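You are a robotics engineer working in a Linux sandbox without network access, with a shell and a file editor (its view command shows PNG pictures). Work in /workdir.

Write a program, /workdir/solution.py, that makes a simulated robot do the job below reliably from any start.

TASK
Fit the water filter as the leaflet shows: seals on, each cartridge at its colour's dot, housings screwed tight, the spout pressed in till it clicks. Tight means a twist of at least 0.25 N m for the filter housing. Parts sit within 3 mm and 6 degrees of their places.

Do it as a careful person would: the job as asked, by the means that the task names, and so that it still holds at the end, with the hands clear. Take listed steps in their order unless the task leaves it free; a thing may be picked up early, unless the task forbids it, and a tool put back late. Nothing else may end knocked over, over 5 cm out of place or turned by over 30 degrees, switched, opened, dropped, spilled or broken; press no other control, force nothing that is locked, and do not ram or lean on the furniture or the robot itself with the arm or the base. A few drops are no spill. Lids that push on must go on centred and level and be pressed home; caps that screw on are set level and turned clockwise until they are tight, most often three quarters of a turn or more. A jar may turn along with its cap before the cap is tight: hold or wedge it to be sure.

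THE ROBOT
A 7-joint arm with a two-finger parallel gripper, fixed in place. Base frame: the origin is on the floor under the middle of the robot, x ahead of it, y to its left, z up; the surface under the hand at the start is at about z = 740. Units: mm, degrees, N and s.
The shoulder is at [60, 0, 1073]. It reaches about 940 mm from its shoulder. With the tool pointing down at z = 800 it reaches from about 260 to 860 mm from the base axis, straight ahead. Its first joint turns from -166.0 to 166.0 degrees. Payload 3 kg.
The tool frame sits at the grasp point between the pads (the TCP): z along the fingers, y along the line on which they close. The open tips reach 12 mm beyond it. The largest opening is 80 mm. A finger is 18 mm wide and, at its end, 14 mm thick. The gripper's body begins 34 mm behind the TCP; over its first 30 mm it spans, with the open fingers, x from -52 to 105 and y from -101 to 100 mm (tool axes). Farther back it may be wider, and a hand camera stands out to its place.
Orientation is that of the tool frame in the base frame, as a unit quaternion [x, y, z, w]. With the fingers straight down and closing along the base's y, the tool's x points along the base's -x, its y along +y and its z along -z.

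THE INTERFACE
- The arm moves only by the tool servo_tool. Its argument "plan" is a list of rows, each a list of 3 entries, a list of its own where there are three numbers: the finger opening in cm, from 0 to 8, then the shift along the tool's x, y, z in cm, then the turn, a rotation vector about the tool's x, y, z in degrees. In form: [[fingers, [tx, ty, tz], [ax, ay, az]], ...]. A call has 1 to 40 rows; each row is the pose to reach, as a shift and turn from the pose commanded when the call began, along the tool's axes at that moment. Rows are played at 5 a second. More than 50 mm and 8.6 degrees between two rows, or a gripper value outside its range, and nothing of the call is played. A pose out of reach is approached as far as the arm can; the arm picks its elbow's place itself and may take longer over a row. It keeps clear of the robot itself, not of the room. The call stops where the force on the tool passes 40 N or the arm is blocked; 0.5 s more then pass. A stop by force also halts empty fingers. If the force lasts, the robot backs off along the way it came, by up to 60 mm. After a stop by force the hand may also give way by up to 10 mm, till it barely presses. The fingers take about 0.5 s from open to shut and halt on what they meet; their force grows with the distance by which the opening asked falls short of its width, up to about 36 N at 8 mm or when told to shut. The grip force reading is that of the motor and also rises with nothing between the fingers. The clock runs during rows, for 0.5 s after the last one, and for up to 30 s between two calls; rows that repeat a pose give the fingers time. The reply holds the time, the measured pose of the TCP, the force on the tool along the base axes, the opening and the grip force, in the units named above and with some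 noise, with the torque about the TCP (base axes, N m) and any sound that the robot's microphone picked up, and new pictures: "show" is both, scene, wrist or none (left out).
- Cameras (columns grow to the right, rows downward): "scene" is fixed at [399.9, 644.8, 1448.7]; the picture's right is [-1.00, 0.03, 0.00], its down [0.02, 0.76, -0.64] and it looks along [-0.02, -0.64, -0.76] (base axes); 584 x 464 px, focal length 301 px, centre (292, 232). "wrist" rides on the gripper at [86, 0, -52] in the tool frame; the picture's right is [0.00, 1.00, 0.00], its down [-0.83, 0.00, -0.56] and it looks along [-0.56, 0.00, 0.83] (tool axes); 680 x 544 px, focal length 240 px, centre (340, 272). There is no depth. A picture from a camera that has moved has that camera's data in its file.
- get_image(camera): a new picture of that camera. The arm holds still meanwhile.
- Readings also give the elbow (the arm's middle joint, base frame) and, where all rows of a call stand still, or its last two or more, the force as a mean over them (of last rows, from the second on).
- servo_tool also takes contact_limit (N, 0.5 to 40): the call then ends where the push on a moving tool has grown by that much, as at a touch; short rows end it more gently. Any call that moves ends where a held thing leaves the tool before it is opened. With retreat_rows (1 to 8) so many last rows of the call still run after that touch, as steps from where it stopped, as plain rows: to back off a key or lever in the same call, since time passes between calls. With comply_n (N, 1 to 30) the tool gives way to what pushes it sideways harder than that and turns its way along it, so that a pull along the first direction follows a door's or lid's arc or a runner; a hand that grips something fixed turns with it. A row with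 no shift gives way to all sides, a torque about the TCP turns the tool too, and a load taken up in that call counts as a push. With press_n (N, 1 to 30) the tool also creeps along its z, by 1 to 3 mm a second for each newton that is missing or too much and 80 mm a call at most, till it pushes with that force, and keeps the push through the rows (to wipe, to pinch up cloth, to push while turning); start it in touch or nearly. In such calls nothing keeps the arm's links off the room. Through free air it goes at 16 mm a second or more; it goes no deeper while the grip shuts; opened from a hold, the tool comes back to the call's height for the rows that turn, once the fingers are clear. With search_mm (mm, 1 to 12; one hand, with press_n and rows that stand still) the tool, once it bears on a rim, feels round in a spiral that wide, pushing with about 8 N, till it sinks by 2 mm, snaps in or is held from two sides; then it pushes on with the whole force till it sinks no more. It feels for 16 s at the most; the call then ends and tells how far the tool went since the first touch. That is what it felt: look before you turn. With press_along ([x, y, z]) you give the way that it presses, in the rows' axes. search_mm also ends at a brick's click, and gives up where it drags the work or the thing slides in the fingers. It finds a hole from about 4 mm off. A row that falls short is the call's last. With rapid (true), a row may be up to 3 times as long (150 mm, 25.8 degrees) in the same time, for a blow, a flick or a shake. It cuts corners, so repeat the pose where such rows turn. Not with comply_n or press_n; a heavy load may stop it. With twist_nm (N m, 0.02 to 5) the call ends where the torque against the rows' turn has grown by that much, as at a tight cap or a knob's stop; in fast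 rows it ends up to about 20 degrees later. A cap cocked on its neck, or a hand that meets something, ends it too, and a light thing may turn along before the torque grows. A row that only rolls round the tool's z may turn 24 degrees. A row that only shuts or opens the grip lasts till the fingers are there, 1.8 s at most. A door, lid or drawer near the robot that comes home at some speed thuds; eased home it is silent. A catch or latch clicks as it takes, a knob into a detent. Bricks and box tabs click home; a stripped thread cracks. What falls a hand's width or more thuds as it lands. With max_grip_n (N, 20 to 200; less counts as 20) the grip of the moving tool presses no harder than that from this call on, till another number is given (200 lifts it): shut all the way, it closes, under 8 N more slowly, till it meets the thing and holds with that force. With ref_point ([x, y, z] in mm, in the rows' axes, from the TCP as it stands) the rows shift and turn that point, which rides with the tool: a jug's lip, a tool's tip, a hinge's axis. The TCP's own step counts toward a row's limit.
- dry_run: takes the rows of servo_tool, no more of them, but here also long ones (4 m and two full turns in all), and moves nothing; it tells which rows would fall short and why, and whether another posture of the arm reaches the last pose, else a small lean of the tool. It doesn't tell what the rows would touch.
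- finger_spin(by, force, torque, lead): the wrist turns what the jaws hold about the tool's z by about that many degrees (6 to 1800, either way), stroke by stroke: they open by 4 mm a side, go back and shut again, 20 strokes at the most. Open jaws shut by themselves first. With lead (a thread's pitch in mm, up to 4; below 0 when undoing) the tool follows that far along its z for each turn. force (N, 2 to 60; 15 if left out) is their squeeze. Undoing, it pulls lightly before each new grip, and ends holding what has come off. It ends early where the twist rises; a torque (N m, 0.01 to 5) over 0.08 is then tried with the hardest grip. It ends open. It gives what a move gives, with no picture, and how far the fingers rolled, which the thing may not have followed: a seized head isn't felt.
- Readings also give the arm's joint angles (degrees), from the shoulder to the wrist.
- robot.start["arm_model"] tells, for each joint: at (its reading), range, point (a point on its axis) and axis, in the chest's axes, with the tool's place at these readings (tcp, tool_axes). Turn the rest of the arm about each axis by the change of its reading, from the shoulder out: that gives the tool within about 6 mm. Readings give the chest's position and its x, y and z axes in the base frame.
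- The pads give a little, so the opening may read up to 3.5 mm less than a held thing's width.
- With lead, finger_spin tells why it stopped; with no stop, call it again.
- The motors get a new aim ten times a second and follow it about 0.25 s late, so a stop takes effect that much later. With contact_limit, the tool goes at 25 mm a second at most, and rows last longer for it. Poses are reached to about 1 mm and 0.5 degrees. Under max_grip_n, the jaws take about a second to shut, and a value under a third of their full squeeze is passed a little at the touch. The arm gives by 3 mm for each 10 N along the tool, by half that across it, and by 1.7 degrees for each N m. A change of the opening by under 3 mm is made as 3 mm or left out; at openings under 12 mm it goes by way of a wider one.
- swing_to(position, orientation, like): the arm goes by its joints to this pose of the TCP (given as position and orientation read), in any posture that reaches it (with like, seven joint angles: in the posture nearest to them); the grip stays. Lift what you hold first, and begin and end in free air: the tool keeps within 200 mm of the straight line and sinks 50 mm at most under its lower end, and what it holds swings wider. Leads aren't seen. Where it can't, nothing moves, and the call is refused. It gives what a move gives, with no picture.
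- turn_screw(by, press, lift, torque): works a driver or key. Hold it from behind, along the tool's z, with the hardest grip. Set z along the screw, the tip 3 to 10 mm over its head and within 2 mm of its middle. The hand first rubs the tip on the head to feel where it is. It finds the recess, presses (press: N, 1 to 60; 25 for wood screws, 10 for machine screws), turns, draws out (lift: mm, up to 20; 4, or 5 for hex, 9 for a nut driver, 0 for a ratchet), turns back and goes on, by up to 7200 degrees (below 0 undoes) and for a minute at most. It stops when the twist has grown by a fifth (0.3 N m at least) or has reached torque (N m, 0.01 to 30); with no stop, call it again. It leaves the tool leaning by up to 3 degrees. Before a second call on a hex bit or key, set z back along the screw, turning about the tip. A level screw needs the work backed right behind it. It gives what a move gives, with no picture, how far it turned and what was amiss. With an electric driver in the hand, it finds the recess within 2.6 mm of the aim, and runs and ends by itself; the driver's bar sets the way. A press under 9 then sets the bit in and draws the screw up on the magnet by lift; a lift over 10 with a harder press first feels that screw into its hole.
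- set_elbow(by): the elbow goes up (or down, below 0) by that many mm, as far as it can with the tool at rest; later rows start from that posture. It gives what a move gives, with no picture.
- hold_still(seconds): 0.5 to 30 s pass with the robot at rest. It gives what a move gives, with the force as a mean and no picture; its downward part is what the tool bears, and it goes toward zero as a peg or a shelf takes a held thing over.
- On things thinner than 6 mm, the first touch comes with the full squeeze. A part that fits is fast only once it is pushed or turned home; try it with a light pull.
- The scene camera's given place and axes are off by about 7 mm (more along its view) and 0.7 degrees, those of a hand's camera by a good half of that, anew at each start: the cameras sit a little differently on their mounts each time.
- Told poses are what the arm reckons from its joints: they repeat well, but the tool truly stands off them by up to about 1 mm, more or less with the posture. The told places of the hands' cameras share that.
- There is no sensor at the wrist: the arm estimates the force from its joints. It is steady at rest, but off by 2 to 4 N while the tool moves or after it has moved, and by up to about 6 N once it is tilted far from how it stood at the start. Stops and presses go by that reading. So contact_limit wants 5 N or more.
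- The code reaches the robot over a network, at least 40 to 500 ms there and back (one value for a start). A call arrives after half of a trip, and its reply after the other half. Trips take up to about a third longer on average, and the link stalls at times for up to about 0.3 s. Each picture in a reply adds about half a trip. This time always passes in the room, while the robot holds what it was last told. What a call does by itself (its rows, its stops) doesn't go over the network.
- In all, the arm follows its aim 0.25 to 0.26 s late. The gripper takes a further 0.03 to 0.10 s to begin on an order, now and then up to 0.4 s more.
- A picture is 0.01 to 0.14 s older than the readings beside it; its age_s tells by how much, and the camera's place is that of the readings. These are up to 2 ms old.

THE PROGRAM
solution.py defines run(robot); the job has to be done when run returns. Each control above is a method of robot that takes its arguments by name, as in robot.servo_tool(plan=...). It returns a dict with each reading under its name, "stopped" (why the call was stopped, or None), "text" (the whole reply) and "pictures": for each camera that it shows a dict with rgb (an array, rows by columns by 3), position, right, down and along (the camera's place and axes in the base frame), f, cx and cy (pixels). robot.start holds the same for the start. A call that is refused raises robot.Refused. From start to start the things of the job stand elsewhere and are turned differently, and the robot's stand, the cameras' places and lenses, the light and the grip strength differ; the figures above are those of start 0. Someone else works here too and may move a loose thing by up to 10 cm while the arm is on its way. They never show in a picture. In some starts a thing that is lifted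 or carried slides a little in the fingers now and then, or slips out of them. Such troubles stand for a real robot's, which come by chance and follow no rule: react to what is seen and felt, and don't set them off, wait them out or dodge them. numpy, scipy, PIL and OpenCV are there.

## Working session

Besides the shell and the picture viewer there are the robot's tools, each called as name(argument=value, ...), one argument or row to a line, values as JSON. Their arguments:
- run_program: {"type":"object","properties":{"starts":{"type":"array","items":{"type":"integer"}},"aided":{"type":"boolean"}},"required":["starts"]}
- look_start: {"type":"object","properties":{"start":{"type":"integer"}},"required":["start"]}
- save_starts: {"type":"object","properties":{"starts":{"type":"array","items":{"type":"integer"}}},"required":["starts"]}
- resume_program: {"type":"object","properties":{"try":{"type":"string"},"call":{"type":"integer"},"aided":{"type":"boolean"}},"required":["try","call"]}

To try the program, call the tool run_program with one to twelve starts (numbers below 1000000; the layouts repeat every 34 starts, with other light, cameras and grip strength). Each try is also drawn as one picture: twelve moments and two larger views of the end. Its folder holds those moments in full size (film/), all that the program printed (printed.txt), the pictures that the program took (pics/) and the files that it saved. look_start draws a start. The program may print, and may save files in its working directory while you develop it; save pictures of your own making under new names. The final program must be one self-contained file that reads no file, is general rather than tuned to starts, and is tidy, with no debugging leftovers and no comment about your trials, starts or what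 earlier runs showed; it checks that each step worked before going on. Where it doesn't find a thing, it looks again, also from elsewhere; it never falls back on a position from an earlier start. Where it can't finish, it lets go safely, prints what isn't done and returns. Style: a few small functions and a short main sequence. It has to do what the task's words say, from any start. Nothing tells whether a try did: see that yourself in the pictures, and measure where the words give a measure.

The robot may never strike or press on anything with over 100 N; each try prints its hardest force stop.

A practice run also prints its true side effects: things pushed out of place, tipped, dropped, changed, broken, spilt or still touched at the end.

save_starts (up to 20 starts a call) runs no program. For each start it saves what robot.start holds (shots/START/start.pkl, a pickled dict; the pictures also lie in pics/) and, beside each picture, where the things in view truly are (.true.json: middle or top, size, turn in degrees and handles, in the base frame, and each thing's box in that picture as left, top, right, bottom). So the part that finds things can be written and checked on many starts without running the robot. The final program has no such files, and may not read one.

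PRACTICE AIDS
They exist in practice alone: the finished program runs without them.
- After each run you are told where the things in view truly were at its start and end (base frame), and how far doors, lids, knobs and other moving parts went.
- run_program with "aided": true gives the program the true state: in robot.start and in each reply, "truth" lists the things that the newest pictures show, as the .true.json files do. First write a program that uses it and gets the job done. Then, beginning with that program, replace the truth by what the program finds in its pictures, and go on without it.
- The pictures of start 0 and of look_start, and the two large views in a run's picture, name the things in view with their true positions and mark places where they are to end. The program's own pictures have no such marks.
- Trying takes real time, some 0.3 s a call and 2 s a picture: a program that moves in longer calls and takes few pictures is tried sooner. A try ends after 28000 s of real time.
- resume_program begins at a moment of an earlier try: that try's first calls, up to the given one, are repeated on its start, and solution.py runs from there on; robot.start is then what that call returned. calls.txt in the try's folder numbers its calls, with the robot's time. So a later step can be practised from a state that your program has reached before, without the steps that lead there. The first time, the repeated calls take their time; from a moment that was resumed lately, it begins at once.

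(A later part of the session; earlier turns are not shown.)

```bash
cd /workdir && ls && wc -l src/*.py && cat build.sh && cat src/a_geo.py src/b_shapes.py
```

```text
__pycache__
ba.py
build.sh
cs.py
cs2.py
dev.py
ev.py
geo1.py
geo2.py
geo3.py
inst.py
lay.py
lib0.py
mont.py
pics
recal.py
rl.py
runs
shots
solution.py
src
start0
sub.py
t1.py
t10.py
t11.py
t12.py
t13.py
t14.py
t2.py
t20.py
t21.py
t22.py
t23.py
t24.py
t25.py
t26.py
t27.py
t28.py
t3.py
t4.py
t5.py
t6.py
t7.py
t8.py
t9.py
tail_log.py
v
x_head.npy
x_stick.py
x_survey.py
   88 src/a_geo.py
  134 src/b_shapes.py
  177 src/c_see.py
  132 src/d_arm.py
  143 src/e_find.py
  101 src/f_plan.py
  249 src/g_act.py
    8 src/z_dev.py
 1032 total
#!/bin/bash
# build.sh [experiment files]
cd /workdir; cat src/*.py "$@" tail_log.py > solution.py; python -m py_compile solution.py
"""Fits the water filter: seals, cartridges, housings, spout.

Lengths are in mm and angles in degrees. A pose is a 4x4 matrix in the base frame.
"""
from dataclasses import dataclass
from functools import lru_cache, partial
from itertools import permutations, product

import cv2
import numpy as np
from scipy.ndimage import gaussian_filter1d
from scipy.spatial import ConvexHull, cKDTree
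from scipy.spatial.transform import Rotation

inv, norm = np.linalg.inv, np.linalg.norm

VERBOSE = False  # DEV
TABLE = 740     # height of the table
CLEAR = TABLE + 220     # a height at which the empty hand passes over all things
BACK = 75       # how far the hand stands back to look at a part
CELL = 4        # of the grids in which things are searched for


class Trouble(Exception):
    """A step did not work."""


# ---------------------------------------------------------------- poses

def nudge(shift=(0, 0, 0), turn=(0, 0, 0)):
    """The pose made of a shift and a rotation vector."""
    result = np.eye(4)
    result[:3, :3] = cv2.Rodrigues(np.radians(np.array(turn, float)))[0]
    result[:3, 3] = shift
    return result


def pose(place=(0, 0, 0), spin=0, lean=0):
    """The pose that is spun about z, then leant about its own y."""
    return nudge(place, (0, 0, spin)) @ nudge(turn=(0, lean, 0))


def downward(place, spin, tilt=0):
    """A tool pose that points down; a tilt below 0 lifts the camera's side."""
    return pose(place, spin, 180 - tilt)


def raised(where, height):
    return nudge((0, 0, height)) @ where


def spun(where, step=15):
    return [nudge(where[:3, 3], (0, 0, spin)) @ nudge(-where[:3, 3]) @ where for spin in range(0, 360, step)]


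def backed(tool, distance):
    return tool @ nudge((0, 0, -distance))


def turn_of(where):
    return Rotation.from_matrix(where[:3, :3]).as_rotvec(degrees=True)


def apply(where, points):
    return np.asarray(points) @ where[:3, :3].T + where[:3, 3]


def distance(a, b):
    return norm(a[:3, 3] - b[:3, 3])


def bearing(vector):
    return np.degrees(np.arctan2(vector[1], vector[0]))


def lean_of(where):
    """The angle between a pose's z and the vertical."""
    return np.degrees(np.arccos(np.clip(where[2, 2], -1, 1)))


def between(a, b, step=40, turn=7.5):
    """Poses on the straight way from a to b, with b and without a."""
    way = inv(a) @ b
    shift, rotation = way[:3, 3], turn_of(way)
    count = int(max(norm(shift) / step, norm(rotation) / turn)) + 1
    return [a @ nudge(shift * k / count, rotation * k / count) for k in range(1, count + 1)]


# ---------------------------------------------------------------- what the things are like

def rod(radius, bottom, top, where=np.eye(4)):
    """Points on the side of a cylinder round the z axis of a pose."""
    angles = np.linspace(0, 2 * np.pi, 32 if radius > 8 else 16, endpoint=False)
    levels = np.linspace(bottom, top, int(np.ceil((top - bottom) / 8)) + 1)
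    return apply(where, [(radius * np.cos(a), radius * np.sin(a), z) for z in levels for a in angles])


def bevelled(radius, bottom, top, low=1, high=1):
    """Points on a cylinder whose lower and upper edges are bevelled."""
    return np.vstack([rod(radius - low, bottom, bottom), rod(radius, bottom + low, top - high), rod(radius - high, top, top)])


def block(low, high, step=8):
    """Points that fill a box."""
    return np.array(list(product(*(np.linspace(a, b, int(np.ceil((b - a) / step)) + 1) for a, b in zip(low, high)))))


def tube(radius, line):
    """Short rods along a line in the x-z plane."""
    return [rod(radius, 0, norm(b - a), pose(a, 0, bearing((b - a)[[2, 0]]))) for a, b in zip(line, line[1:])]


def stances(height, lean=0, spins=(0,)):
    """The ways in which a thing may rest on the table."""
    return [pose((0, 0, height), spin, lean) for spin in spins]


def grips(level, tilts):
    """Poses of the tool across a round part's axis, in the part's frame."""
    tilts = sorted({*tilts, *np.negative(tilts)})
    return [downward((0, 0, level), spin, tilt) for spin in range(0, 360, 15) for tilt in tilts]


@dataclass(eq=False)
class Kind:
    name: str
    pieces: list    # convex clouds of points, each with the tint that it shows against its background
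    probes: list    # points that should (weight above 0) or should not show a tint
    stances: list
    count: int = 1
    grips: list = ()
    opening: float = 0   # of the fingers round it
    widths: tuple = ()   # between which it reads in the grip
    squeeze: float = 0
    rise: float = 0      # how far above its seat it is free


@dataclass(eq=False)
class Thing:
    kind: Kind
    pose: np.ndarray

    def points(self):
        return apply(self.pose, np.vstack([points for points, _ in self.kind.pieces]))


PINS = [pose((along, 0, 0)) for along in (-85, 0, 85)]
SOCKET = pose((155, 0, 0))
DOT = (-27.1, -45.4, 30)
HEAD = Kind(
    "filter head",
    [(np.vstack([block((-129 + e, -60 + e, z), (189 - e, 44 - e, z)) for e, z in ((1.2, 1.2), (0, 4), (0, 26), (1.2, 28.8), (4, 30))]), "plain"),
     (rod(11.8, 30, 50, SOCKET), "blue")]
    + [(rod(21.5, 30, 46, pin), "plain") for pin in PINS]
    + [(np.vstack([rod(5.9, 46, 64.5, pin), rod(4.4, 66, 66, pin)]), "blue") for pin in PINS],
    [(block((-115, -50, 28), (175, 34, 28), 42), "white", 1),
     (block((-115, -74, 0), (175, -74, 0), 30), "plain", -1),
     (block((-150, -40, 0), (-150, 30, 0), 70), "plain", -.3),
     (apply(SOCKET, [(0, 0, 40), (0, 0, 48)]), "blue", .5),
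     (block((-85, 0, 56), (85, 0, 56), 85), "blue", .5)],
    stances(0, 0, range(0, 360, 6)))

SLOPE = pose(spin=90, lean=36)
LEAFLET = Kind(
    "leaflet",
    [(apply(SLOPE, block((0, -215, 0), (0, 215, 330), 12)), "plain")],
    [(apply(SLOPE, block((0, -200, 8), (0, 200, 88), 80)), "plain", 1),
     (apply(SLOPE, block((0, -222, 8), (0, 222, 8), 500)), "plain", -.3),
     (block((-200, -8, 0), (200, -8, 0), 40), "plain", -.7)],
    stances(0, 0, range(-20, 21, 2)))

REST = Kind(
    "seal rest",
    [(block((-125, y - 4, 0), (125, y + 4, 12)), "orange") for y in (-15, 15)],
    [(block((-120, -15, 8), (120, 15, 8), 30), "orange", 1),
     (block((-120, -30, 8), (120, 30, 8), 60), "orange", -1),
     (block((-134, -15, 8), (134, 15, 8), 300), "orange", -.2)],
    stances(0, 0, range(0, 180, 3)))

STAND = Kind(
    "spout stand",
    [(rod(35, 0, 6), "orange"), (rod(13, 6, 26), "orange")],
    [(rod(27, 4, 4), "orange", 1), (rod(44, 4, 4), "orange", -1)],
    stances(0))

SEAL = Kind(
    "seal",
    [(bevelled(27, -2, 2), "black")],
    [(rod(25, 0, 0), "black", 1), (rod(17, 0, 0), "black", -.5), (rod(33, 0, 0), "black", -.5)],
    stances(14) + stances(2), count=3,
    grips=[nudge((0, 24.5, 0), (-roll, 0, 0)) @ downward((0, 0, 9), spin, tilt)
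           for spin in (0, 180) for tilt in range(-25, 26, 5) for roll in (0, 15)],
    opening=20, widths=(3.5, 8), squeeze=20, rise=48)

CARTRIDGES = {tint: Kind(
    tint + " cartridge",
    [(points, "plain") for points in (bevelled(17.4, -35, -30, 1.2, 0), rod(16.8, -30, 30), bevelled(17.4, 30, 35, 0, 1.2))],
    [(rod(8, -28, 20)[::3], tint, 1), (rod(28, -20, 20)[::5], "plain", -.7), (block((0, 0, -48), (0, 0, 48), 96), tint, -.3)],
    stances(35) + stances(17.5, 90, range(0, 180, 10)),
    grips=grips(25, (0, 15, 30, 38, 45, 53, 70, 90)) + grips(-25, (90, 110, 135)),
    opening=62, widths=(32, 36), squeeze=20, rise=35) for tint in ("white", "black", "orange")}

HOUSING = Kind(
    "housing",
    [(bevelled(27.9, -50, -36), "blue"), (rod(24.7, -36, 34), "plain"), (bevelled(26.1, 34, 50, 1, 1.9), "blue")],
    [(np.vstack([rod(24, -43, -43), rod(24, 43, 43)]), "blue", 1),
     (np.vstack([rod(38, -43, -43), rod(38, 43, 43)]), "blue", -.5),
     (rod(8, -10, 10), "blue", -.5)],
    stances(50) + stances(27.2, 91.1, range(0, 180, 10)), count=3,
    grips=grips(39, (0, 15, 30, 45, 55, 75, 90)) + grips(0, [90]) + grips(-43, (90, 105, 120, 135)),
    opening=78, widths=(47, 58), squeeze=200, rise=90)

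NECK = np.array([(30 - 30 * np.cos(a), 0, 106 + 30 * np.sin(a)) for a in np.linspace(0, np.pi, 9)] + [(60, 0, 92)])
SPOUT = Kind(
    "spout",
    [(points, "plain") for points in [rod(6, 0, 20), rod(9, 20, 48), rod(5, 48, 106)] + tube(5, NECK)],
    [(NECK, "plain", 1), (np.vstack([NECK + (0, 14, 0), NECK - (0, 14, 0)]), "plain", -1)],
    stances(7, 1.3, range(0, 360, 4)),
    grips=[downward((30, 0, 136), spin, tilt) for spin in (0, 180) for tilt in range(-30, 31, 10)],
    opening=44, widths=(7, 12), squeeze=200, rise=35)
```

```bash
cd /workdir && cat src/c_see.py src/d_arm.py
```

```text
# ---------------------------------------------------------------- seeing

def ramp(value, zero, one):
    return np.clip((value - zero) / (one - zero), 0, 1)


def tints_of(rgb):
    """How far each pixel shows each tint, with the green table as the measure of the light."""
    red, green, blue = cv2.split(rgb)
    table = rgb[(green > 1.15 * np.maximum(red, blue)) & (green > 20)]
    light = np.median(table, 0) / (.68, 1, .75) if len(table) > 2000 else np.full(3, 110)
    red, green, blue = cv2.split(cv2.GaussianBlur(rgb, (0, 0), .6) / light.astype(np.float32))
    level = (red + green + blue) / 3 + .03
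    tints = {"plain": ramp((green - np.maximum(red, blue)) / level, .22, .1),
             "blue": ramp((blue - green) / level, .1, .5),
             "orange": ramp((red - green) / level, .05, .3)}
    grey = tints["plain"] * (1 - tints["blue"]) * (1 - tints["orange"])
    return {**tints, "black": grey * ramp(level, .6, .35), "white": grey * ramp(level, .55, .8)}


def sample(image, pixels):
    pixels = (pixels - .5).astype(np.float32)
    return cv2.remap(image, pixels[..., 0], pixels[..., 1], cv2.INTER_LINEAR)


def hand_boxes(opening):
    """Boxes, as low and high corner in the tool's frame, that hold the fingers, the palm and the camera."""
    gap = opening / 2
    finger = np.array([((-9, gap, -6), (9, gap + 14, 12)), ((-11, gap, -34), (11, gap + 27, -6))])
    return np.vstack([finger, np.sort(finger * (1, -1, 1), 1),
                      [((-32, -102, -105), (32, 102, -34)), ((-52, -45, -200), (50, 45, -40))],
                      [((30, -25, -110), (110, 25, -38))]])


class View:
    """A picture from the wrist camera."""

    def __init__(self, picture, tool, opening):
        self.rgb = picture["rgb"].astype(np.float32)
        self.tints = tints_of(self.rgb)
        self.tool = tool
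        self.told = np.eye(4)
        self.told[:3, :3] = Rotation.from_matrix(np.column_stack([picture[k] for k in ("right", "down", "along")])).as_matrix()
        self.told[:3, 3] = picture["position"]
        self.camera = self.told
        self.focal, self.centre = picture["f"], np.array([picture["cx"], picture["cy"]])
        self.opening = opening
        self.remount(np.eye(4))

    def remount(self, mount):
        """Takes in how the camera truly sits on the hand, and marks the pixels that the hand leaves free."""
        self.camera = self.told @ mount
        self.free = np.zeros(self.rgb.shape[:2], np.float32)
        self.free[4:-4, 4:-4] = 1
        for low, high in hand_boxes(self.opening)[:5]:
            corners = apply(inv(self.camera) @ self.tool, block(low - 2, high + 2, 1000))
            cv2.fillConvexPoly(self.free, cv2.convexHull(self.pixels(corners).astype(np.int32)), 0)

    def pixels(self, points):
        """Where points, given in the camera's frame, lie in the picture."""
        return points[..., :2] / np.maximum(points[..., 2:], 1) * self.focal + self.centre


def blend(views, tint, points, unseen=0):
    """The mean of a tint at a grid of points, over the views that see them."""
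    total, count = .05 * unseen, .05
    for view in views:
        pixels = view.pixels(apply(inv(view.camera), points))
        seen = sample(view.free, pixels)
        total, count = total + seen * sample(view.tints[tint], pixels), count + seen
    return total / count


def likeness(views, kind, where):
    """How well a kind's probes suit the views at a pose."""
    return sum(weight * blend(views, tint, apply(where, points)[None]).mean() for points, tint, weight in kind.probes)


def grid(reach, height=0):
    ticks = np.arange(-reach, reach + 1, CELL)
    return np.stack(np.meshgrid(ticks, ticks, [height], indexing="ij"), -1)[:, :, 0]


def search(views, kind, origin, reach, allowed=None, most=1):
    """Scores and poses, best first, at which a kind's probes suit the views, within reach of a pose on the table."""
    rim = int(max(norm(points, axis=1).max() for points, _, _ in kind.probes) / CELL) + 2
    layer = lru_cache(None)(lambda tint, z: blend(views, tint, apply(origin, grid(reach + rim * CELL, z))))
    cells = grid(reach)
    size = len(cells)
    scores = np.zeros((len(kind.stances), size, size), np.float32)
    for score, stance in zip(scores, kind.stances):
        for points, tint, weight in kind.probes:
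            for i, j, k in np.round(apply(stance, points) / (CELL, CELL, 2)).astype(int) + (rim, rim, 0):
                score += weight / len(points) * layer(tint, 2 * k)[i:i + size, j:j + size]
    best = scores.max(0)
    if allowed:
        best[~allowed(apply(origin, cells))] = -9
    for _ in range(most):
        i, j = np.unravel_index(best.argmax(), best.shape)
        yield best[i, j], origin @ nudge(cells[i, j]) @ kind.stances[scores[:, i, j].argmax()]
        cv2.circle(best, (int(j), int(i)), 24 // CELL, -9, -1)


def outline(pixels):
    """Spots round a cloud of pixels: the two points that each lies between, their shares, the outward normal."""
    ends = cv2.convexHull(pixels.astype(np.float32), returnPoints=False).ravel()
    ends = np.column_stack([ends, np.roll(ends, -1)])
    sides = pixels[ends[:, 1]] - pixels[ends[:, 0]]
    lengths = norm(sides, axis=1) + 1e-9
    reached = np.cumsum(lengths)
    count = int(np.clip(reached[-1] / 3, 12, 120))
    marks = (np.arange(count) + .5) * reached[-1] / count
    side = np.searchsorted(reached, marks)
    share = (reached[side] - marks) / lengths[side]
    return ends[side], np.column_stack([share, 1 - share])[..., None], sides[side, ::-1] * (1, -1) / lengths[side, None]


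def silhouette(view, kind, relative):
    """The outline of a shape at a pose in the camera's frame, as far as it shows: ends, shares, normals and tints."""
    clouds = [(points, view.pixels(apply(relative, points)), tint) for points, tint in kind.pieces]
    inside = {tint: np.zeros_like(view.free) for _, tint in kind.pieces}
    for _, pixels, tint in clouds:
        for covered in {tint, "plain"} & set(inside):
            cv2.fillConvexPoly(inside[covered], cv2.convexHull(pixels.astype(np.int32)), 1)
    found = []
    for points, pixels, tint in clouds:
        ends, shares, normals = outline(pixels)
        spots = (pixels[ends] * shares).sum(1)[None]
        seen = ((sample(view.free, spots) > .99) & (sample(inside[tint], spots + 2.5 * normals) < .5))[0]
        found.append((points[ends][seen], shares[seen], normals[seen], np.full(seen.sum(), tint)))
    return [np.concatenate(column) for column in zip(*found)]


def edge_offsets(view, spots, normals, tints, reach, any_edge):
    """How far along its normal from each spot the picture has an edge, best one where the tint ends; nan for none."""
    steps = np.arange(-reach - 3, reach + 3.1, .5)
    line = spots[:, None] + normals[:, None] * steps[:, None]
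    slope = norm(gaussian_filter1d(sample(view.rgb, line), 1.2, 1, 1), axis=2)
    shown = sum(sample(view.tints[tint], line) * (tints == tint)[:, None] for tint in set(tints))
    before, peak, after = slope[:, 5:-7], slope[:, 6:-6], slope[:, 7:-5]
    drop = shown[:, 2:-10] - shown[:, 10:-2] + any_edge * ramp(peak, 0, 8)
    merit = ((peak >= before) & (peak > after) & (drop > .25)) * drop * np.sqrt(peak)
    best = np.arange(len(spots)), merit.argmax(1)
    fine = (before - after)[best] / (2 * (before - 2 * peak + after)[best] - 1e-9)
    return np.where(merit[best] > 0, steps[6:-6][best[1]] + fine / 2, np.nan)


def match_edges(view, kind, relative, reach, any_edge=0):
    """Pairs the shape's outline with edges in the picture."""
    ends, shares, normals, tints = silhouette(view, kind, relative)
    spots = (view.pixels(apply(relative, ends)) * shares).sum(1)
    offsets = edge_offsets(view, spots, normals, tints, reach, any_edge) if len(spots) else np.zeros(0)
    return ends, shares, normals, spots + normals * offsets[:, None]


def fit(views, kind, relative, spread, reaches=(6, 3, 2, 1.5), any_edge=0):
    """The numbers, about as large as spread, for which relative(numbers, view) lays the shape on the edges.

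    Also gives the share of the outline that then lies on an edge.
    """
    def misses(units):
        return np.concatenate([
            (((view.pixels(apply(relative(units * spread, view), ends)) * shares).sum(1) - edges) * normals).sum(1)
            for view, (ends, shares, normals, edges) in zip(views, pairs)])

    units, unit = np.zeros(len(spread)), np.eye(len(spread))
    for reach in reaches:
        pairs = [match_edges(view, kind, relative(units * spread, view), reach, any_edge) for view in views]
        for _ in range(4):
            left = np.nan_to_num(misses(units))
            slopes = np.array([np.nan_to_num(misses(units + 1e-3 * change)) - left for change in unit]) / 1e-3
            weighted = slopes / (max(.4, reach / 4) ** 2 + left ** 2)
            units = units - np.linalg.solve(weighted @ slopes.T + 5 * unit, weighted @ left + 5 * units)
    left = np.abs(misses(units))
    return units * spread, np.sum(left < 1) / max(len(left), 30)


# ---------------------------------------------------------------- the arm

class Arm:
    """The robot, moved from pose to pose."""

    def __init__(self, robot):
        self.robot = robot
        self.model = {key: np.array(value, float) for key, value in robot.start["arm_model"].items()}
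        self.chest = nudge(robot.start["chest position"])
        self.shoulder = apply(self.chest, self.model["point"][0]) * (1, 1, 0)
        self.opening = 80
        self.mount = np.eye(4)
        self.note(robot.start)

    def note(self, reply):
        self.reply, self.width = reply, reply["width"]
        self.tool = nudge(reply["position"], Rotation.from_quat(reply["orientation"]).as_rotvec(degrees=True))
        return reply

    def bearing(self, where):
        return bearing(where[:3, 3] - self.shoulder)

    def polar(self, direction, radius, height):
        return self.shoulder + apply(pose(spin=direction), (radius, 0, height))

    def forward(self, joints):
        """The tool's pose at these joint angles, and how it changes with each; a turn counts at 200 mm."""
        chain, points, axes = self.chest, [], []
        for angle, point, axis in zip(joints - self.model["at"], self.model["point"], self.model["axis"]):
            points.append(apply(chain, point))
            axes.append(chain[:3, :3] @ axis)
            chain = chain @ nudge(point, axis * angle) @ nudge(-point)
        tool = chain @ nudge(self.model["tcp"], Rotation.from_matrix(self.model["tool_axes"].T).as_rotvec(degrees=True))
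        return tool, np.radians(np.hstack([np.cross(axes, tool[:3, 3] - points), 200 * np.array(axes)]).T)

    def posture(self, goal, joints=None):
        """Joint angles, with the elbow up and well within their ranges, that reach the goal; else None."""
        if joints is None:
            roll = self.bearing(goal) - bearing(goal[:3, 1]) + 90
            joints = np.array([self.bearing(goal), 20, 0, 110, 0, 50, (roll + 225) % 360 - 225])
        low, high = self.model["range"].T + [(10, 10, 10, 32, 10, 12, 10), [-10] * 7]
        for _ in range(40):
            tool, change = self.forward(joints)
            error = np.r_[goal[:3, 3] - tool[:3, 3], 200 * np.radians(turn_of(goal @ inv(tool)))]
            undo = change.T @ inv(change @ change.T + 1e-3 * np.eye(6))
            step = undo @ error - (np.eye(7) - undo @ change) @ (joints * (0, 0, .6, 0, .1, 0, 0))
            if norm(error) < .5 and norm(step) < .5:
                break
            joints = np.clip(joints + step / max(1, norm(step) / 25), low, high)
        return joints if norm(error) < 2 else None

    def aloft(self, tool, height=CLEAR):
        """A pose above a pose, and as much nearer and more upright as it has to be for the arm to reach it."""
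        above = raised(tool, max(0, height - tool[2, 3]))
        easy = downward(self.polar(self.bearing(tool), 560, above[2, 3]), bearing(tool[:3, 1]) - 90)
        return next((row for row in [above] + between(above, easy, 15, 5) if self.posture(row) is not None), easy)

    def arc(self, start, goal):
        """Poses on the way that the joints take from start to goal."""
        first, last = self.posture(start, np.array(self.reply["joint angles"])), self.posture(goal)
        if first is None or last is None:
            return None
        count = int(abs(last - first).max() / 12) + 1
        return [start] + [self.forward(first + (last - first) * k / count)[0] for k in range(1, count)] + [goal]

    def call(self, control, **arguments):
        """Uses one of the robot's controls. Gives why it stopped, or None."""
        try:
            return self.note(getattr(self.robot, control)(**arguments))["stopped"]
        except self.robot.Refused as refusal:
            raise Trouble(refusal) from refusal

    def swing(self, goal):
        joints, orientation = self.posture(goal), Rotation.from_matrix(goal[:3, :3]).as_quat()
        if joints is None:
            raise Trouble("a pose is out of reach")
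        stopped = self.call("swing_to", position=goal[:3, 3].tolist(), orientation=orientation.tolist(), like=joints.tolist())
        if stopped:
            raise Trouble(stopped)

    def play(self, poses, **options):
        ways = [inv(self.tool) @ goal for goal in poses]
        plan = [[self.opening / 10, (way[:3, 3] / 10).tolist(), turn_of(way).tolist()] for way in ways]
        return self.call("servo_tool", plan=plan, **options)

    def move(self, *goals, **options):
        """Goes straight from goal to goal, and raises Trouble if it is stopped."""
        rows = [row for a, b in zip((self.tool, *goals), goals) for row in between(a, b)]
        for k in range(0, len(rows), 20):
            stopped = self.play(rows[k:k + 20], **options)
            if stopped:
                raise Trouble(stopped)

    def settle(self, goal):
        for _ in range(3):
            if distance(self.tool, goal) > .5 or norm(turn_of(inv(self.tool) @ goal)) > .3:
                self.move(goal)

    def feel(self, goal):
        """Goes toward the goal, slowly at the end, till it meets something. Tells whether it did."""
        rows = between(self.tool, goal, 1.5)
        return bool(self.play(rows[-9::-12][::-1] + rows[-8:], contact_limit=7))

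    def press(self, force, poses=None, **options):
        """Presses straight down, on the spot unless poses are given."""
        self.play(poses or [self.tool] * 10, press_n=force, press_along=(-self.tool[2, :3]).tolist(), **options)

    def rise(self):
        if self.tool[2, 3] < CLEAR - 3:
            self.move(self.aloft(self.tool))

    def hover(self, goal):
        """Brings the empty hand to a pose from above."""
        self.rise()
        self.swing(self.aloft(goal))
        self.move(goal)

    def jaws(self, opening, **options):
        self.opening = opening
        self.play([self.tool] * 3, **options)

    def look(self):
        self.play([self.tool] * 2, show="wrist")
        view = View(self.reply["pictures"]["wrist"], self.tool, self.width)
        view.remount(self.mount)
        return view

    def look_from(self, goal):
        self.swing(goal)
        return self.look()
```

```bash
cd /workdir && cat src/e_find.py src/f_plan.py
```

```text
# ---------------------------------------------------------------- finding things

def refine(views, kind, guess, spread, **options):
    """The pose near the guess, moved along the base's axes, that suits the pictures best, and how well."""
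    def moved(numbers):
        return nudge(guess[:3, 3] + numbers[:3], numbers[3:]) @ nudge(-guess[:3, 3]) @ guess

    numbers, support = fit(views, kind, lambda x, view: inv(view.camera) @ moved(x), np.array(spread), **options)
    return moved(numbers), support


def locate(views, kind, guess):
    """The same for a loose thing, which may be the other way round or, if nothing else suits, lean on something."""
    turned = pose(guess[:3, 3], bearing(-guess[:3, 2]), lean_of(guess)) if 45 < lean_of(guess) < 135 else guess @ pose(lean=180)
    spin = 0 if kind is SEAL else 20
    fits = [refine(views, kind, start, (20, 20, 0, 0, 0, spin)) for start in ([guess, turned] if kind is HOUSING else [guess])]
    where, support = max(fits, key=lambda found: found[1])
    if support < .6 and kind.grips:
        leaning, better = refine(views, kind, where, (20, 20, 10, 15, 15, spin))
        if better > support + .15:
            return leaning, better
    return where, support


def on_table(where):
    return pose((*where[:2, 3], TABLE), bearing(where[:3, 0]))


def spot_head(arm):
    """The head's rough pose, looked for from ever more directions."""
    ahead = arm.bearing(arm.tool)
    for radius, aside in product((460, 580), (0, 40, -40, 80, -80, 120, -120)):
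        direction = np.clip(ahead + aside, -150, 150)
        view = arm.look_from(downward(arm.polar(direction, radius, TABLE + 300), direction))
        for _, guess in search([view], HEAD, on_table(arm.tool), 560, most=2):
            head, support = refine([view], HEAD, guess, (20, 20, 4, .5, .5, 10))
            if support > .6:
                return on_table(head)
    raise Trouble("the filter head was not found")


def circle(arm, head):
    """Close views from all sides of the head."""
    stops = (-30, 200, -90), (-30, 160, 0), (90, 200, 0), (90, 200, 90), (0, 160, 180), (90, 200, 180)
    return [arm.look_from(downward(apply(head, (along, 0, height)), arm.bearing(head) + spin)) for along, height, spin in stops]


def sweep(arm, head, shift=0):
    """Views of the whole table, from the far side and from the near side."""
    ahead = arm.bearing(head) + shift
    far = [downward(arm.polar(ahead + aside, 700, TABLE + 290), ahead + aside + 180, -18) for aside in (28, 0, -34)]
    near = [downward(arm.polar(ahead + aside, 470, TABLE + 290), ahead + aside) for aside in (-34, 0, 24)]
    return [arm.look_from(goal) for goal in far + near]


def calibrate(arm, views, rough):
    """The head's exact pose. Finds, along with it, how the camera truly sits on the hand."""
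    def head(numbers):
        return rough @ pose((*numbers[:2], 0), numbers[2])

    numbers, support = fit(views, HEAD, lambda x, view: inv(view.told @ nudge(x[3:6], x[6:])) @ head(x),
                           np.array([20, 20, 5, 8, 8, 8, 1, 1, 1]), (14, 9, 5, 3, 2, 1.5))
    print('calib', numbers.round(2), round(support, 2))  # DEV
    if support < .6:
        raise Trouble("the filter head could not be measured")
    arm.mount = nudge(numbers[3:6], numbers[6:])
    for view in views:
        view.remount(arm.mount)
    return head(numbers)


def read_dots(views, head):
    """The colours of the dots, pin by pin."""
    dots = np.array([[apply(head @ pin, DOT) for pin in PINS]])
    shown = {tint: blend(views, tint, dots)[0] for tint in CARTRIDGES}
    return max(permutations(CARTRIDGES), key=lambda order: sum(shown[tint][k] for k, tint in enumerate(order)))


def table_edges(views, head):
    """The green table's outline, as rows (a, b, c) for which a x + b y + c is the distance beyond an edge."""
    cells = apply(head, grid(720))
    green = cv2.erode((blend(views, "plain", cells, 1) < .4).astype(np.uint8), np.ones((5, 5)))
    labels = cv2.connectedComponents(green)[1]
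    return ConvexHull(cells[labels == np.bincount(labels[labels > 0]).argmax(), :2]).equations


def spout_in(views, stand):
    """The pose of the spout, if it is upright in a stand of this pose."""
    return max(spun(stand @ SPOUT.stances[0], 1), key=partial(likeness, views, SPOUT))


class Bench:
    """What is on the table."""

    def __init__(self, arm):
        self.arm = arm
        rough = spot_head(arm)
        close, wide = circle(arm, rough), sweep(arm, rough)
        self.head = Thing(HEAD, calibrate(arm, close + wide, rough))
        self.dots = read_dots(close, self.head.pose)
        self.edges = table_edges(wide, self.head.pose)
        self.leaflet = Thing(LEAFLET, next(search(wide, LEAFLET, self.head.pose @ nudge((0, 240, 0)), 160))[1])
        self.fitted, self.loose, self.held, self.origin = [], [], None, None
        self.update(wide)

    def inset(self, points):
        """How far points lie within the table's edges."""
        return -(points[..., :2] @ self.edges[:, :2].T + self.edges[:, 2]).max(-1)

    def is_open(self, points):
        """Whether points lie over the table, beside the head and the leaflet."""
        to_head, to_leaflet = (apply(inv(thing.pose), points) for thing in (self.head, self.leaflet))
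        on_head = (abs(to_head[..., :2] - (30, -8)) < (165, 58)).all(-1)
        return (self.inset(points) > 12) & ~on_head & ((abs(to_leaflet[..., 0]) > 220) | (to_leaflet[..., 1] < -8))

    def find(self, views, kind):
        """The loose things of a kind."""
        wanted, matches, found = kind.count - sum(thing.kind is kind for thing in self.fitted), [], []
        for score, guess in search(views, kind, self.head.pose, 640, self.is_open, wanted + 3) if wanted else ():
            where, support = locate(views, kind, guess)
            print('   cand', kind.name, where[:3, 3], round(score, 2), round(support, 2)) if VERBOSE else 0  # DEV
            if support > .35 and score * support > .09:
                matches.append((score * support, where))
        for _, where in sorted(matches, key=lambda match: -match[0]):
            if all(distance(where, other.pose) > 30 for other in found):
                found.append(Thing(kind, where))
        return found[:wanted]

    def update(self, views):
        self.loose = [thing for kind in (REST, STAND, SEAL, HOUSING, *CARTRIDGES.values()) for thing in self.find(views, kind)]
        for stand in self.of(STAND):
            self.loose.append(Thing(SPOUT, spout_in(views, stand.pose)))
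        for rest, seal in product(self.of(REST), self.of(SEAL)):
            along = (inv(rest.pose) @ seal.pose)[0, 3]
            seal.pose = pose(seal.pose[:3, 3], bearing(rest.pose[:3, 0]) + np.copysign(90, along))

    def of(self, kind):
        return [thing for thing in self.loose if thing.kind is kind]

    def things(self):
        return [self.head, self.leaflet] + self.fitted + self.loose


# ---------------------------------------------------------------- planning

def gap(points, boxes):
    """The least distance from points to boxes."""
    points = points[norm(points, axis=1) < 260]
    beyond = np.maximum(abs(points[:, None] - boxes.mean(1)) - (boxes[:, 1] - boxes[:, 0]) / 2, 0)
    return norm(beyond, axis=2).min(initial=50)


class Room:
    """Tells how far the hand, and what it holds, keep from the things on the table."""

    def __init__(self, things, opening, touched=()):
        self.boxes = hand_boxes(opening)
        self.corners = np.vstack([block(low, high, 1000) for low, high in self.boxes[4:]])
        self.all = np.vstack([thing.points() for thing in things])
        self.untouched = np.vstack([thing.points() for thing in things if thing not in touched])

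    def __call__(self, tool, held=None):
        gaps = [gap(apply(inv(tool), self.untouched), self.boxes[:4]), gap(apply(inv(tool), self.all), self.boxes[4:]),
                apply(tool, self.corners)[:, 2].min() - TABLE]
        if held:
            own = Thing(held.kind, np.eye(4)).points()
            gaps.append(gap(apply(inv(tool @ held.pose), self.all), np.array([[own.min(0), own.max(0)]])))
        return min(gaps)


def is_handy(kind, tool):
    """Whether the tool points down well enough, with its fingers side by side."""
    return lean_of(tool) > 123 and (kind is SEAL or abs(tool[2, 1]) < .1)


def effort(arm, room, tool, rise):
    """How awkward it is to work at a pose, and the wrist's roll there; infinite where it can't be done."""
    look = backed(tool, BACK)
    clear = min(map(room, (tool, backed(tool, 25), backed(tool, 50), look, raised(look, 60), raised(tool, rise / 2))))
    joints = arm.posture(tool) if clear > 3 else None
    if joints is None or any(arm.posture(near, joints) is None for near in (look, raised(tool, rise))):
        return np.inf, 0
    return 4 * max(0, 16 - clear) + 1.5 * max(0, 58 - joints[3]) + max(0, abs(joints[4]) - 40) / 2 + max(0, 10 - joints[5]), joints[6]


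def choose(bench, part, start, goals):
    """The easiest grip on a part that lies at start, and goal for it; or None."""
    arm, kind = bench.arm, part.kind
    others = [thing for thing in bench.things() if thing is not part]
    rooms = Room(others, kind.opening, bench.of(REST) + bench.of(SEAL) if kind is SEAL else ()), Room(others, kind.widths[1] + 12, [bench.head])
    known = {}

    def cost(end, tool):
        key = end, (tool.round(1) + 0).tobytes()
        if key not in known:
            known[key] = effort(arm, rooms[end], tool, kind.rise)
        return known[key]

    turns = range(0, 360, 45) if kind is SEAL and start[2, 3] < TABLE + 8 else [0]
    pairs = [(360 - lean_of(start @ grip) - lean_of(goal @ grip), grip, goal)
             for grip in (pose(spin=turn) @ grip for turn in turns for grip in kind.grips) if is_handy(kind, start @ grip) for goal in goals if is_handy(kind, goal @ grip)]
    best, chosen = np.inf, None
    for tilts, grip, goal in sorted(pairs, key=lambda pair: pair[0]):
        first, roll = cost(0, start @ grip) if tilts / 2 < best else (np.inf, 0)
        if tilts / 2 + first < best:
            second, last_roll = cost(1, goal @ grip)
            total = tilts / 2 + first + second + abs(last_roll - roll) / 20 + abs(last_roll + 45) / 40
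            if total < best:
                best, chosen = total, (grip, goal)
    if chosen: print('   choose', kind.name, round(best, 1), len(known), chosen and [(round(180 - lean_of(t)), round(bearing(t[:3, 1]) - 90 - arm.bearing(t)) % 360) for t in (start @ chosen[0], chosen[1] @ chosen[0])])  # DEV
    return chosen


def free_spots(bench, part, count=3):
    """Clear places on the table, handy for the arm and near the part, as poses."""
    arm = bench.arm
    spots = np.array([arm.polar(arm.bearing(part.pose) + aside, radius, TABLE) for aside in range(-70, 71, 3) for radius in range(420, 701, 20)])
    clear = cKDTree(np.vstack([thing.points()[:, :2] for thing in bench.things() if thing is not part])).query(spots[:, :2])[0]
    merit = np.minimum(np.minimum(clear, bench.inset(spots)), 130) - norm(spots - part.pose[:3, 3], axis=1) / 12
    merit -= abs(norm((spots - arm.shoulder)[:, :2], axis=1) - 540) / 8
    found = []
    for _ in range(count):
        found.append(spots[merit.argmax()])
        merit[norm(spots - found[-1], axis=1) < 70] = -np.inf
    return [nudge(spot) for spot in found]


def next_move(bench, kind, seats):
    """A part, a grip and a goal for it: a seat if that can be, else upright on a free spot, else lying handier."""
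    def upright(part):
        return [goal for spot in free_spots(bench, part) for goal in spun(spot @ kind.stances[0])]

    def lying(part):
        ways = [spot @ pose(spin=bench.arm.bearing(spot) + side) @ kind.stances[1] for spot in free_spots(bench, part) for side in (-70, 70)]
        return [way for way in ways if choose(bench, part, way, upright(part))]

    parts = sorted(bench.of(kind), key=lambda part: lean_of(part.pose) + distance(part.pose, seats[0]) / 10)
    for goals, part in product((lambda part: seats if lean_of(part.pose) < 45 else [], upright, lying), parts):
        chosen = choose(bench, part, part.pose, goals(part))
        if chosen:
            return part, *chosen
    raise Trouble(f"there is no way to take the {kind.name}" if parts else f"no {kind.name} was found")
```

```bash
cd /workdir && cat src/g_act.py src/z_dev.py tail_log.py sub.py
```

```text
# ---------------------------------------------------------------- handling

def close_on(arm, kind, tool):
    """Goes in to a pose and shuts the fingers there."""
    arm.opening = kind.opening
    arm.move(backed(tool, 45), contact_limit=12)
    arm.settle(backed(tool, 45))
    if not arm.feel(tool):
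        arm.settle(tool)
    if distance(arm.tool, tool) > 4:
        raise Trouble(f"the hand met something on its way to the {kind.name}")
    arm.jaws(0, max_grip_n=kind.squeeze)
    if not kind.widths[0] < arm.width < kind.widths[1]:
        raise Trouble(f"the grip on the {kind.name} reads {arm.width} mm")


def take(bench, part, grip):
    """Has a close look at a part and picks it up."""
    arm, kind = bench.arm, part.kind
    arm.opening = 80
    arm.hover(backed(part.pose @ grip, BACK))
    views = [arm.look()]
    if kind is SPOUT:
        stand, support = locate(views, STAND, bench.of(STAND)[0].pose)
        where = spout_in(views, stand)
    else:
        where, support = locate(views, kind, part.pose)
    print('   take', kind.name, where[:3, 3], 'moved', where[:3, 3] - part.pose[:3, 3], round(support, 2), TRUTH(arm, kind, where))  # DEV
    if support < .45 or distance(where, part.pose) > 10 or where[:3, 2] @ part.pose[:3, 2] < .9:
        raise Trouble(f"the {kind.name} is not where it was")
    part.pose = where
    close_on(arm, kind, where @ grip)
    bench.loose.remove(part)
    bench.held = Thing(kind, inv(arm.tool) @ where)
    arm.move(raised(arm.tool, kind.rise))


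def carry(bench, goal):
    """Takes the held part to a pose of the tool, no higher than it has to."""
    arm = bench.arm
    room = Room(bench.things(), arm.width)
    for height in range(TABLE, CLEAR + 100, 15):
        way = arm.arc(arm.aloft(arm.tool, height), arm.aloft(goal, height))
        if way and all(room(row, bench.held) > 12 for a, b in zip(way, way[1:]) for row in between(a, b, 15, 5)):
            print('   carry at', height)  # DEV
            return arm.move(*way, goal)
    raise Trouble("there is no free way for the part")


def measure_held(bench):
    """Looks at how the part sits in the fingers, as it may have slid."""
    held = bench.held
    if held.kind is SPOUT:
        bench.arm.look()  # DEV
        return
    numbers, support = fit([bench.arm.look()], held.kind, lambda x, view: inv(view.camera) @ view.tool @ nudge(x[:3], x[3:]) @ held.pose,
                           np.array([6, .7, 6, 8 if held.kind is SEAL else .7, 8, 1]), (30, 30, 20, 12, 7, 4, 2, 1.5), any_edge=.3)
    print('   held', numbers, round(support, 2), TRUTH(bench.arm, held.kind, bench.arm.tool @ held.pose), TRUTH(bench.arm, held.kind, bench.arm.tool @ nudge(numbers[:3], numbers[3:]) @ held.pose))  # DEV
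    if support > .55:
        held.pose = nudge(numbers[:3], numbers[3:]) @ held.pose


def lower(bench, goal, search=False):
    """Carries the held part over a pose and sets it down there; if it bears on a rim, it may search for the way in."""
    arm, held = bench.arm, bench.held
    carry(bench, raised(goal, held.kind.rise) @ inv(held.pose))
    for reach in (5, 9, 12):
        measure_held(bench)
        tool = goal @ inv(held.pose)
        arm.settle(raised(tool, held.kind.rise))
        arm.feel(raised(tool, -4))
        print('   lowered', (arm.tool - tool)[:3, 3], arm.reply['force'], TRUTH(arm, held.kind, arm.tool @ held.pose))  # DEV
        if search and (arm.tool - tool)[2, 3] > 3 and arm.width > held.kind.widths[0]:
            arm.press(10, search_mm=reach)
            print('   searched', (arm.tool - tool)[:3, 3], arm.reply['text'][:300], TRUTH(arm, held.kind, arm.tool @ held.pose))  # DEV
        if arm.width < held.kind.widths[0]:
            raise Trouble(f"the {held.kind.name} slipped out of the fingers")
        if (arm.tool - tool)[2, 3] < 3:
            return
        arm.move(raised(arm.tool, (raised(tool, held.kind.rise) - arm.tool)[2, 3]))
    raise Trouble(f"the {held.kind.name} does not go down to its place")


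def release(bench):
    arm = bench.arm
    arm.jaws(min(80, arm.width + 16))
    bench.held = None
    arm.move(backed(arm.tool, BACK))


def bring(bench, kind, seats):
    """Sets a part of a kind down at one of the seats, after standing it up if need be. The fingers stay shut."""
    for _ in range(4):
        part, grip, goal = next_move(bench, kind, seats)
        seated = any(goal is seat for seat in seats)
        take(bench, part, grip)
        bench.origin = part.pose
        lower(bench, goal, seated and kind is not SEAL)
        if seated:
            return
        release(bench)
        bench.loose.append(Thing(kind, goal))
    raise Trouble(f"the {kind.name} can't be taken upright")


def let_go(bench):
    """Frees the hand and takes it up. What it still holds goes back to where it was, or is eased down on the spot."""
    arm = bench.arm
    arm.play([arm.tool] * 5)
    if bench.held and arm.width > bench.held.kind.widths[0]:
        try:
            arm.move(raised(arm.tool, 20))
            lower(bench, bench.origin, bench.held.kind is SPOUT)
        except Trouble:
            arm.feel(raised(arm.tool, TABLE + 12 - arm.tool[2, 3]))
    release(bench)
    arm.opening = 80
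    arm.rise()


# ---------------------------------------------------------------- the steps

def over(arm, seat, height):
    """A handy pose for the tool, pointing down over a seat."""
    return downward(apply(seat, (0, 0, height)), arm.bearing(seat) + 45)


def inspect(bench, kind, seat):
    """Looks whether a part is at its seat at all, and whether it is home there."""
    sway = 8 if kind is SEAL else 1
    where, support = refine([bench.arm.look()], kind, seat, (.7, .7, 5, sway, sway, 0), reaches=(10, 6, 3, 2, 1.5), any_edge=.3)
    print('   inspect', kind.name, (where - seat)[:3, 3], round(lean_of(where), 1), round(support, 2), TRUTH(bench.arm, kind, seat))  # DEV
    return support > .55, support > .55 and distance(where, seat) < 2.5 and lean_of(where) < 6


def is_there(bench, kind, seat):
    """Whether a part has come to its seat before; that is looked into only if one is missing from the table."""
    if len(bench.of(kind)) + sum(thing.kind is kind for thing in bench.fitted) == kind.count:
        return False
    bench.arm.hover(over(bench.arm, seat, 110))
    return inspect(bench, kind, seat)[0]


def put_seal(bench, kind, seat):
    """Lets a seal drop round its boss and, if it hangs, works it down with the finger tips."""
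    arm = bench.arm
    if not is_there(bench, kind, seat):
        bring(bench, kind, spun(raised(seat, 20)))
        arm.opening = 12
        arm.play([nudge((arm.tool - seat)[:3, 3] * (1, 1, 0) / 8) @ arm.tool] * 4)
        bench.held = None
        arm.move(raised(arm.tool, 25))
        arm.opening = 80
        arm.move(backed(arm.tool, 50))
    for spin in (0, 60, -60):
        there, home = inspect(bench, kind, seat)
        if home or not there:
            return home
        tool = over(arm, seat, 14) @ pose(spin=spin)
        arm.opening = 47
        arm.hover(raised(tool, 45))
        arm.settle(raised(tool, 45))
        arm.feel(tool)
        print('   pushed', (arm.tool - tool)[:3, 3], TRUTH(arm, kind, seat))  # DEV
        arm.press(8, [arm.tool @ pose(spin=turn) for turn in (0, 10, 20, 10, 0, -10, -20, -10, 0)])
        print('   pressed', (arm.tool - tool)[:3, 3], TRUTH(arm, kind, seat))  # DEV
        release(bench)
    return inspect(bench, kind, seat)[1]


def put_cartridge(bench, kind, seat):
    if not is_there(bench, kind, seat):
        bring(bench, kind, spun(seat))
        release(bench)
    return inspect(bench, kind, seat)[1]


def put_housing(bench, kind, seat):
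    """Sets a housing on its thread and screws it down till it is tight."""
    arm = bench.arm
    if not is_there(bench, kind, seat):
        bring(bench, kind, spun(raised(seat, 6)))
    if bench.held and lean_of(arm.tool) < 177:
        release(bench)
    if not bench.held:
        arm.hover(over(arm, seat, 95))
        close_on(arm, kind, over(arm, seat, 45))
    bench.held = None
    tight = any("torque" in (arm.call("finger_spin", by=400, force=20, torque=.4, lead=3) or "") for _ in range(4))
    arm.opening = 72
    arm.move(backed(arm.tool, BACK))
    return tight and inspect(bench, kind, seat)[1]


def put_spout(bench, kind, seat):
    """Puts the spout in its socket and presses ever harder till it clicks."""
    arm = bench.arm
    bring(bench, kind, [seat])
    for force in (15, 20, 25, 30):
        arm.press(force)
        print('   press', force, arm.tool[:3, 3], arm.reply.get('heard'), arm.reply['force'], TRUTH(arm, kind, seat))  # DEV
        if arm.reply.get("heard"):
            release(bench)
            return True
    return False


def steps(bench):
    """The leaflet's steps, each a list of jobs: what does the job, the kind of part and its seat."""
    head = bench.head.pose
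    pins = [head @ pin for pin in PINS]
    return [[(put_seal, SEAL, raised(pin, 32)) for pin in pins],
            [(put_cartridge, CARTRIDGES[tint], raised(pin, 81)) for pin, tint in zip(pins, bench.dots)],
            [(put_housing, HOUSING, raised(pin, 85)) for pin in pins],
            [(put_spout, SPOUT, head @ SOCKET @ pose((0, 0, 30), -90))]]


def work_through(bench, jobs):
    """Does the jobs of a step. After a failure it looks over the table anew, and that job waits till last."""
    for shift in (0, 8, -8, 16, -16, 0):
        try:
            while jobs:
                put, kind, seat = jobs[0]
                print(f'[{len(_LOG)}]', kind.name)  # DEV
                if not put(bench, kind, seat):
                    raise Trouble(f"the {kind.name} is not home")
                bench.fitted.append(Thing(kind, seat))
                jobs.pop(0)
            return
        except Trouble as trouble:
            print(f"Trying again: {trouble}")
            bench.arm.look()  # DEV
            jobs.append(jobs.pop(0))
            let_go(bench)
            bench.update(sweep(bench.arm, bench.head.pose, shift))
    raise Trouble("too many tries failed")


def run(robot):
    arm, left = Arm(robot), ["seals", "cartridges", "housings", "spout"]
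    try:
        bench = Bench(arm)
        _STATE.update(head=bench.head.pose, mount=arm.mount)  # DEV
        for jobs in steps(bench):
            work_through(bench, jobs)
            left.pop(0)
        arm.rise()
    except Trouble as trouble:
        print(f"Not done: {', '.join(left)} ({trouble})")


def TRUTH(arm, kind, where):  # DEV
    c = apply(where, (28, 0, 71.3)) if kind is SPOUT else where[:3, 3]  # DEV
    ts = [t for t in arm.reply.get('truth') or [] if t['name'].endswith(kind.name)]  # DEV
    if not ts: return ''  # DEV
    t = min(ts, key=lambda t: norm(c - t['centre']))  # DEV
    return 'T%s tilt %s/%.0f' % ((t['centre'] - c).round(1), t['tilt'], lean_of(where)) + (' yaw %.1f' % ((t['yaw'] - 90 - bearing(where[:3, 0]) + 180) % 360 - 180) if kind is SPOUT else '')  # DEV

# ======== dev logging
import pickle as _pk, traceback as _tb, time as _time
np.set_printoptions(precision=2,suppress=True,linewidth=170)
_LOG=[]; _STATE={}
import builtins as _bi
def print(*a,**k):
    with open('dbg.txt','a') as f: _bi.print(*a,file=f)
    if not str(a[0]).startswith((' ','[','calib')): _bi.print(*[str(x)[-300:] for x in a])
class _Proxy:
    def __init__(s,r): s._r=r; s.start=r.start; s.Refused=r.Refused
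    def __getattr__(s,n):
        f=getattr(s._r,n)
        def g(**k):
            try: r=f(**k)
            except s._r.Refused as e:
                print('REFUSED',n,e); raise
            e={a:b for a,b in r.items() if a!='pictures'}; e['call']=n; e['args']=k
            e['pictures']={c:{a:b for a,b in p.items() if a!='rgb'} for c,p in r.get('pictures',{}).items()}
            _LOG.append(e)
            if r.get('stopped') or r.get('heard'): print('   #%d'%len(_LOG),n,np.array(r.get('position')),r.get('width'),str(r.get('stopped'))[:90],r.get('heard') or '')
            return r
        return g
_main=globals().get('experiment') or run
def run(robot):
    try: _main(_Proxy(robot))
    except Exception: print('CRASH',_tb.format_exc())
    _pk.dump({'log':_LOG,'state':_STATE,'start':{a:b for a,b in robot.start.items() if a!='pictures'}},open('log.pkl','wb'))
def sub(f,a,b):
    f='/workdir/src/'+f; s=open(f).read(); assert s.count(a)==1,(f,a,s.count(a)); open(f,'w').write(s.replace(a,b))
def swap(f,a,b,new):
    "replace from the text a up to (not including) the text b"
    f='/workdir/src/'+f; s=open(f).read(); i=s.index(a); j=s.index(b,i+1) if b else len(s); open(f,'w').write(s[:i]+new+s[j:])
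```

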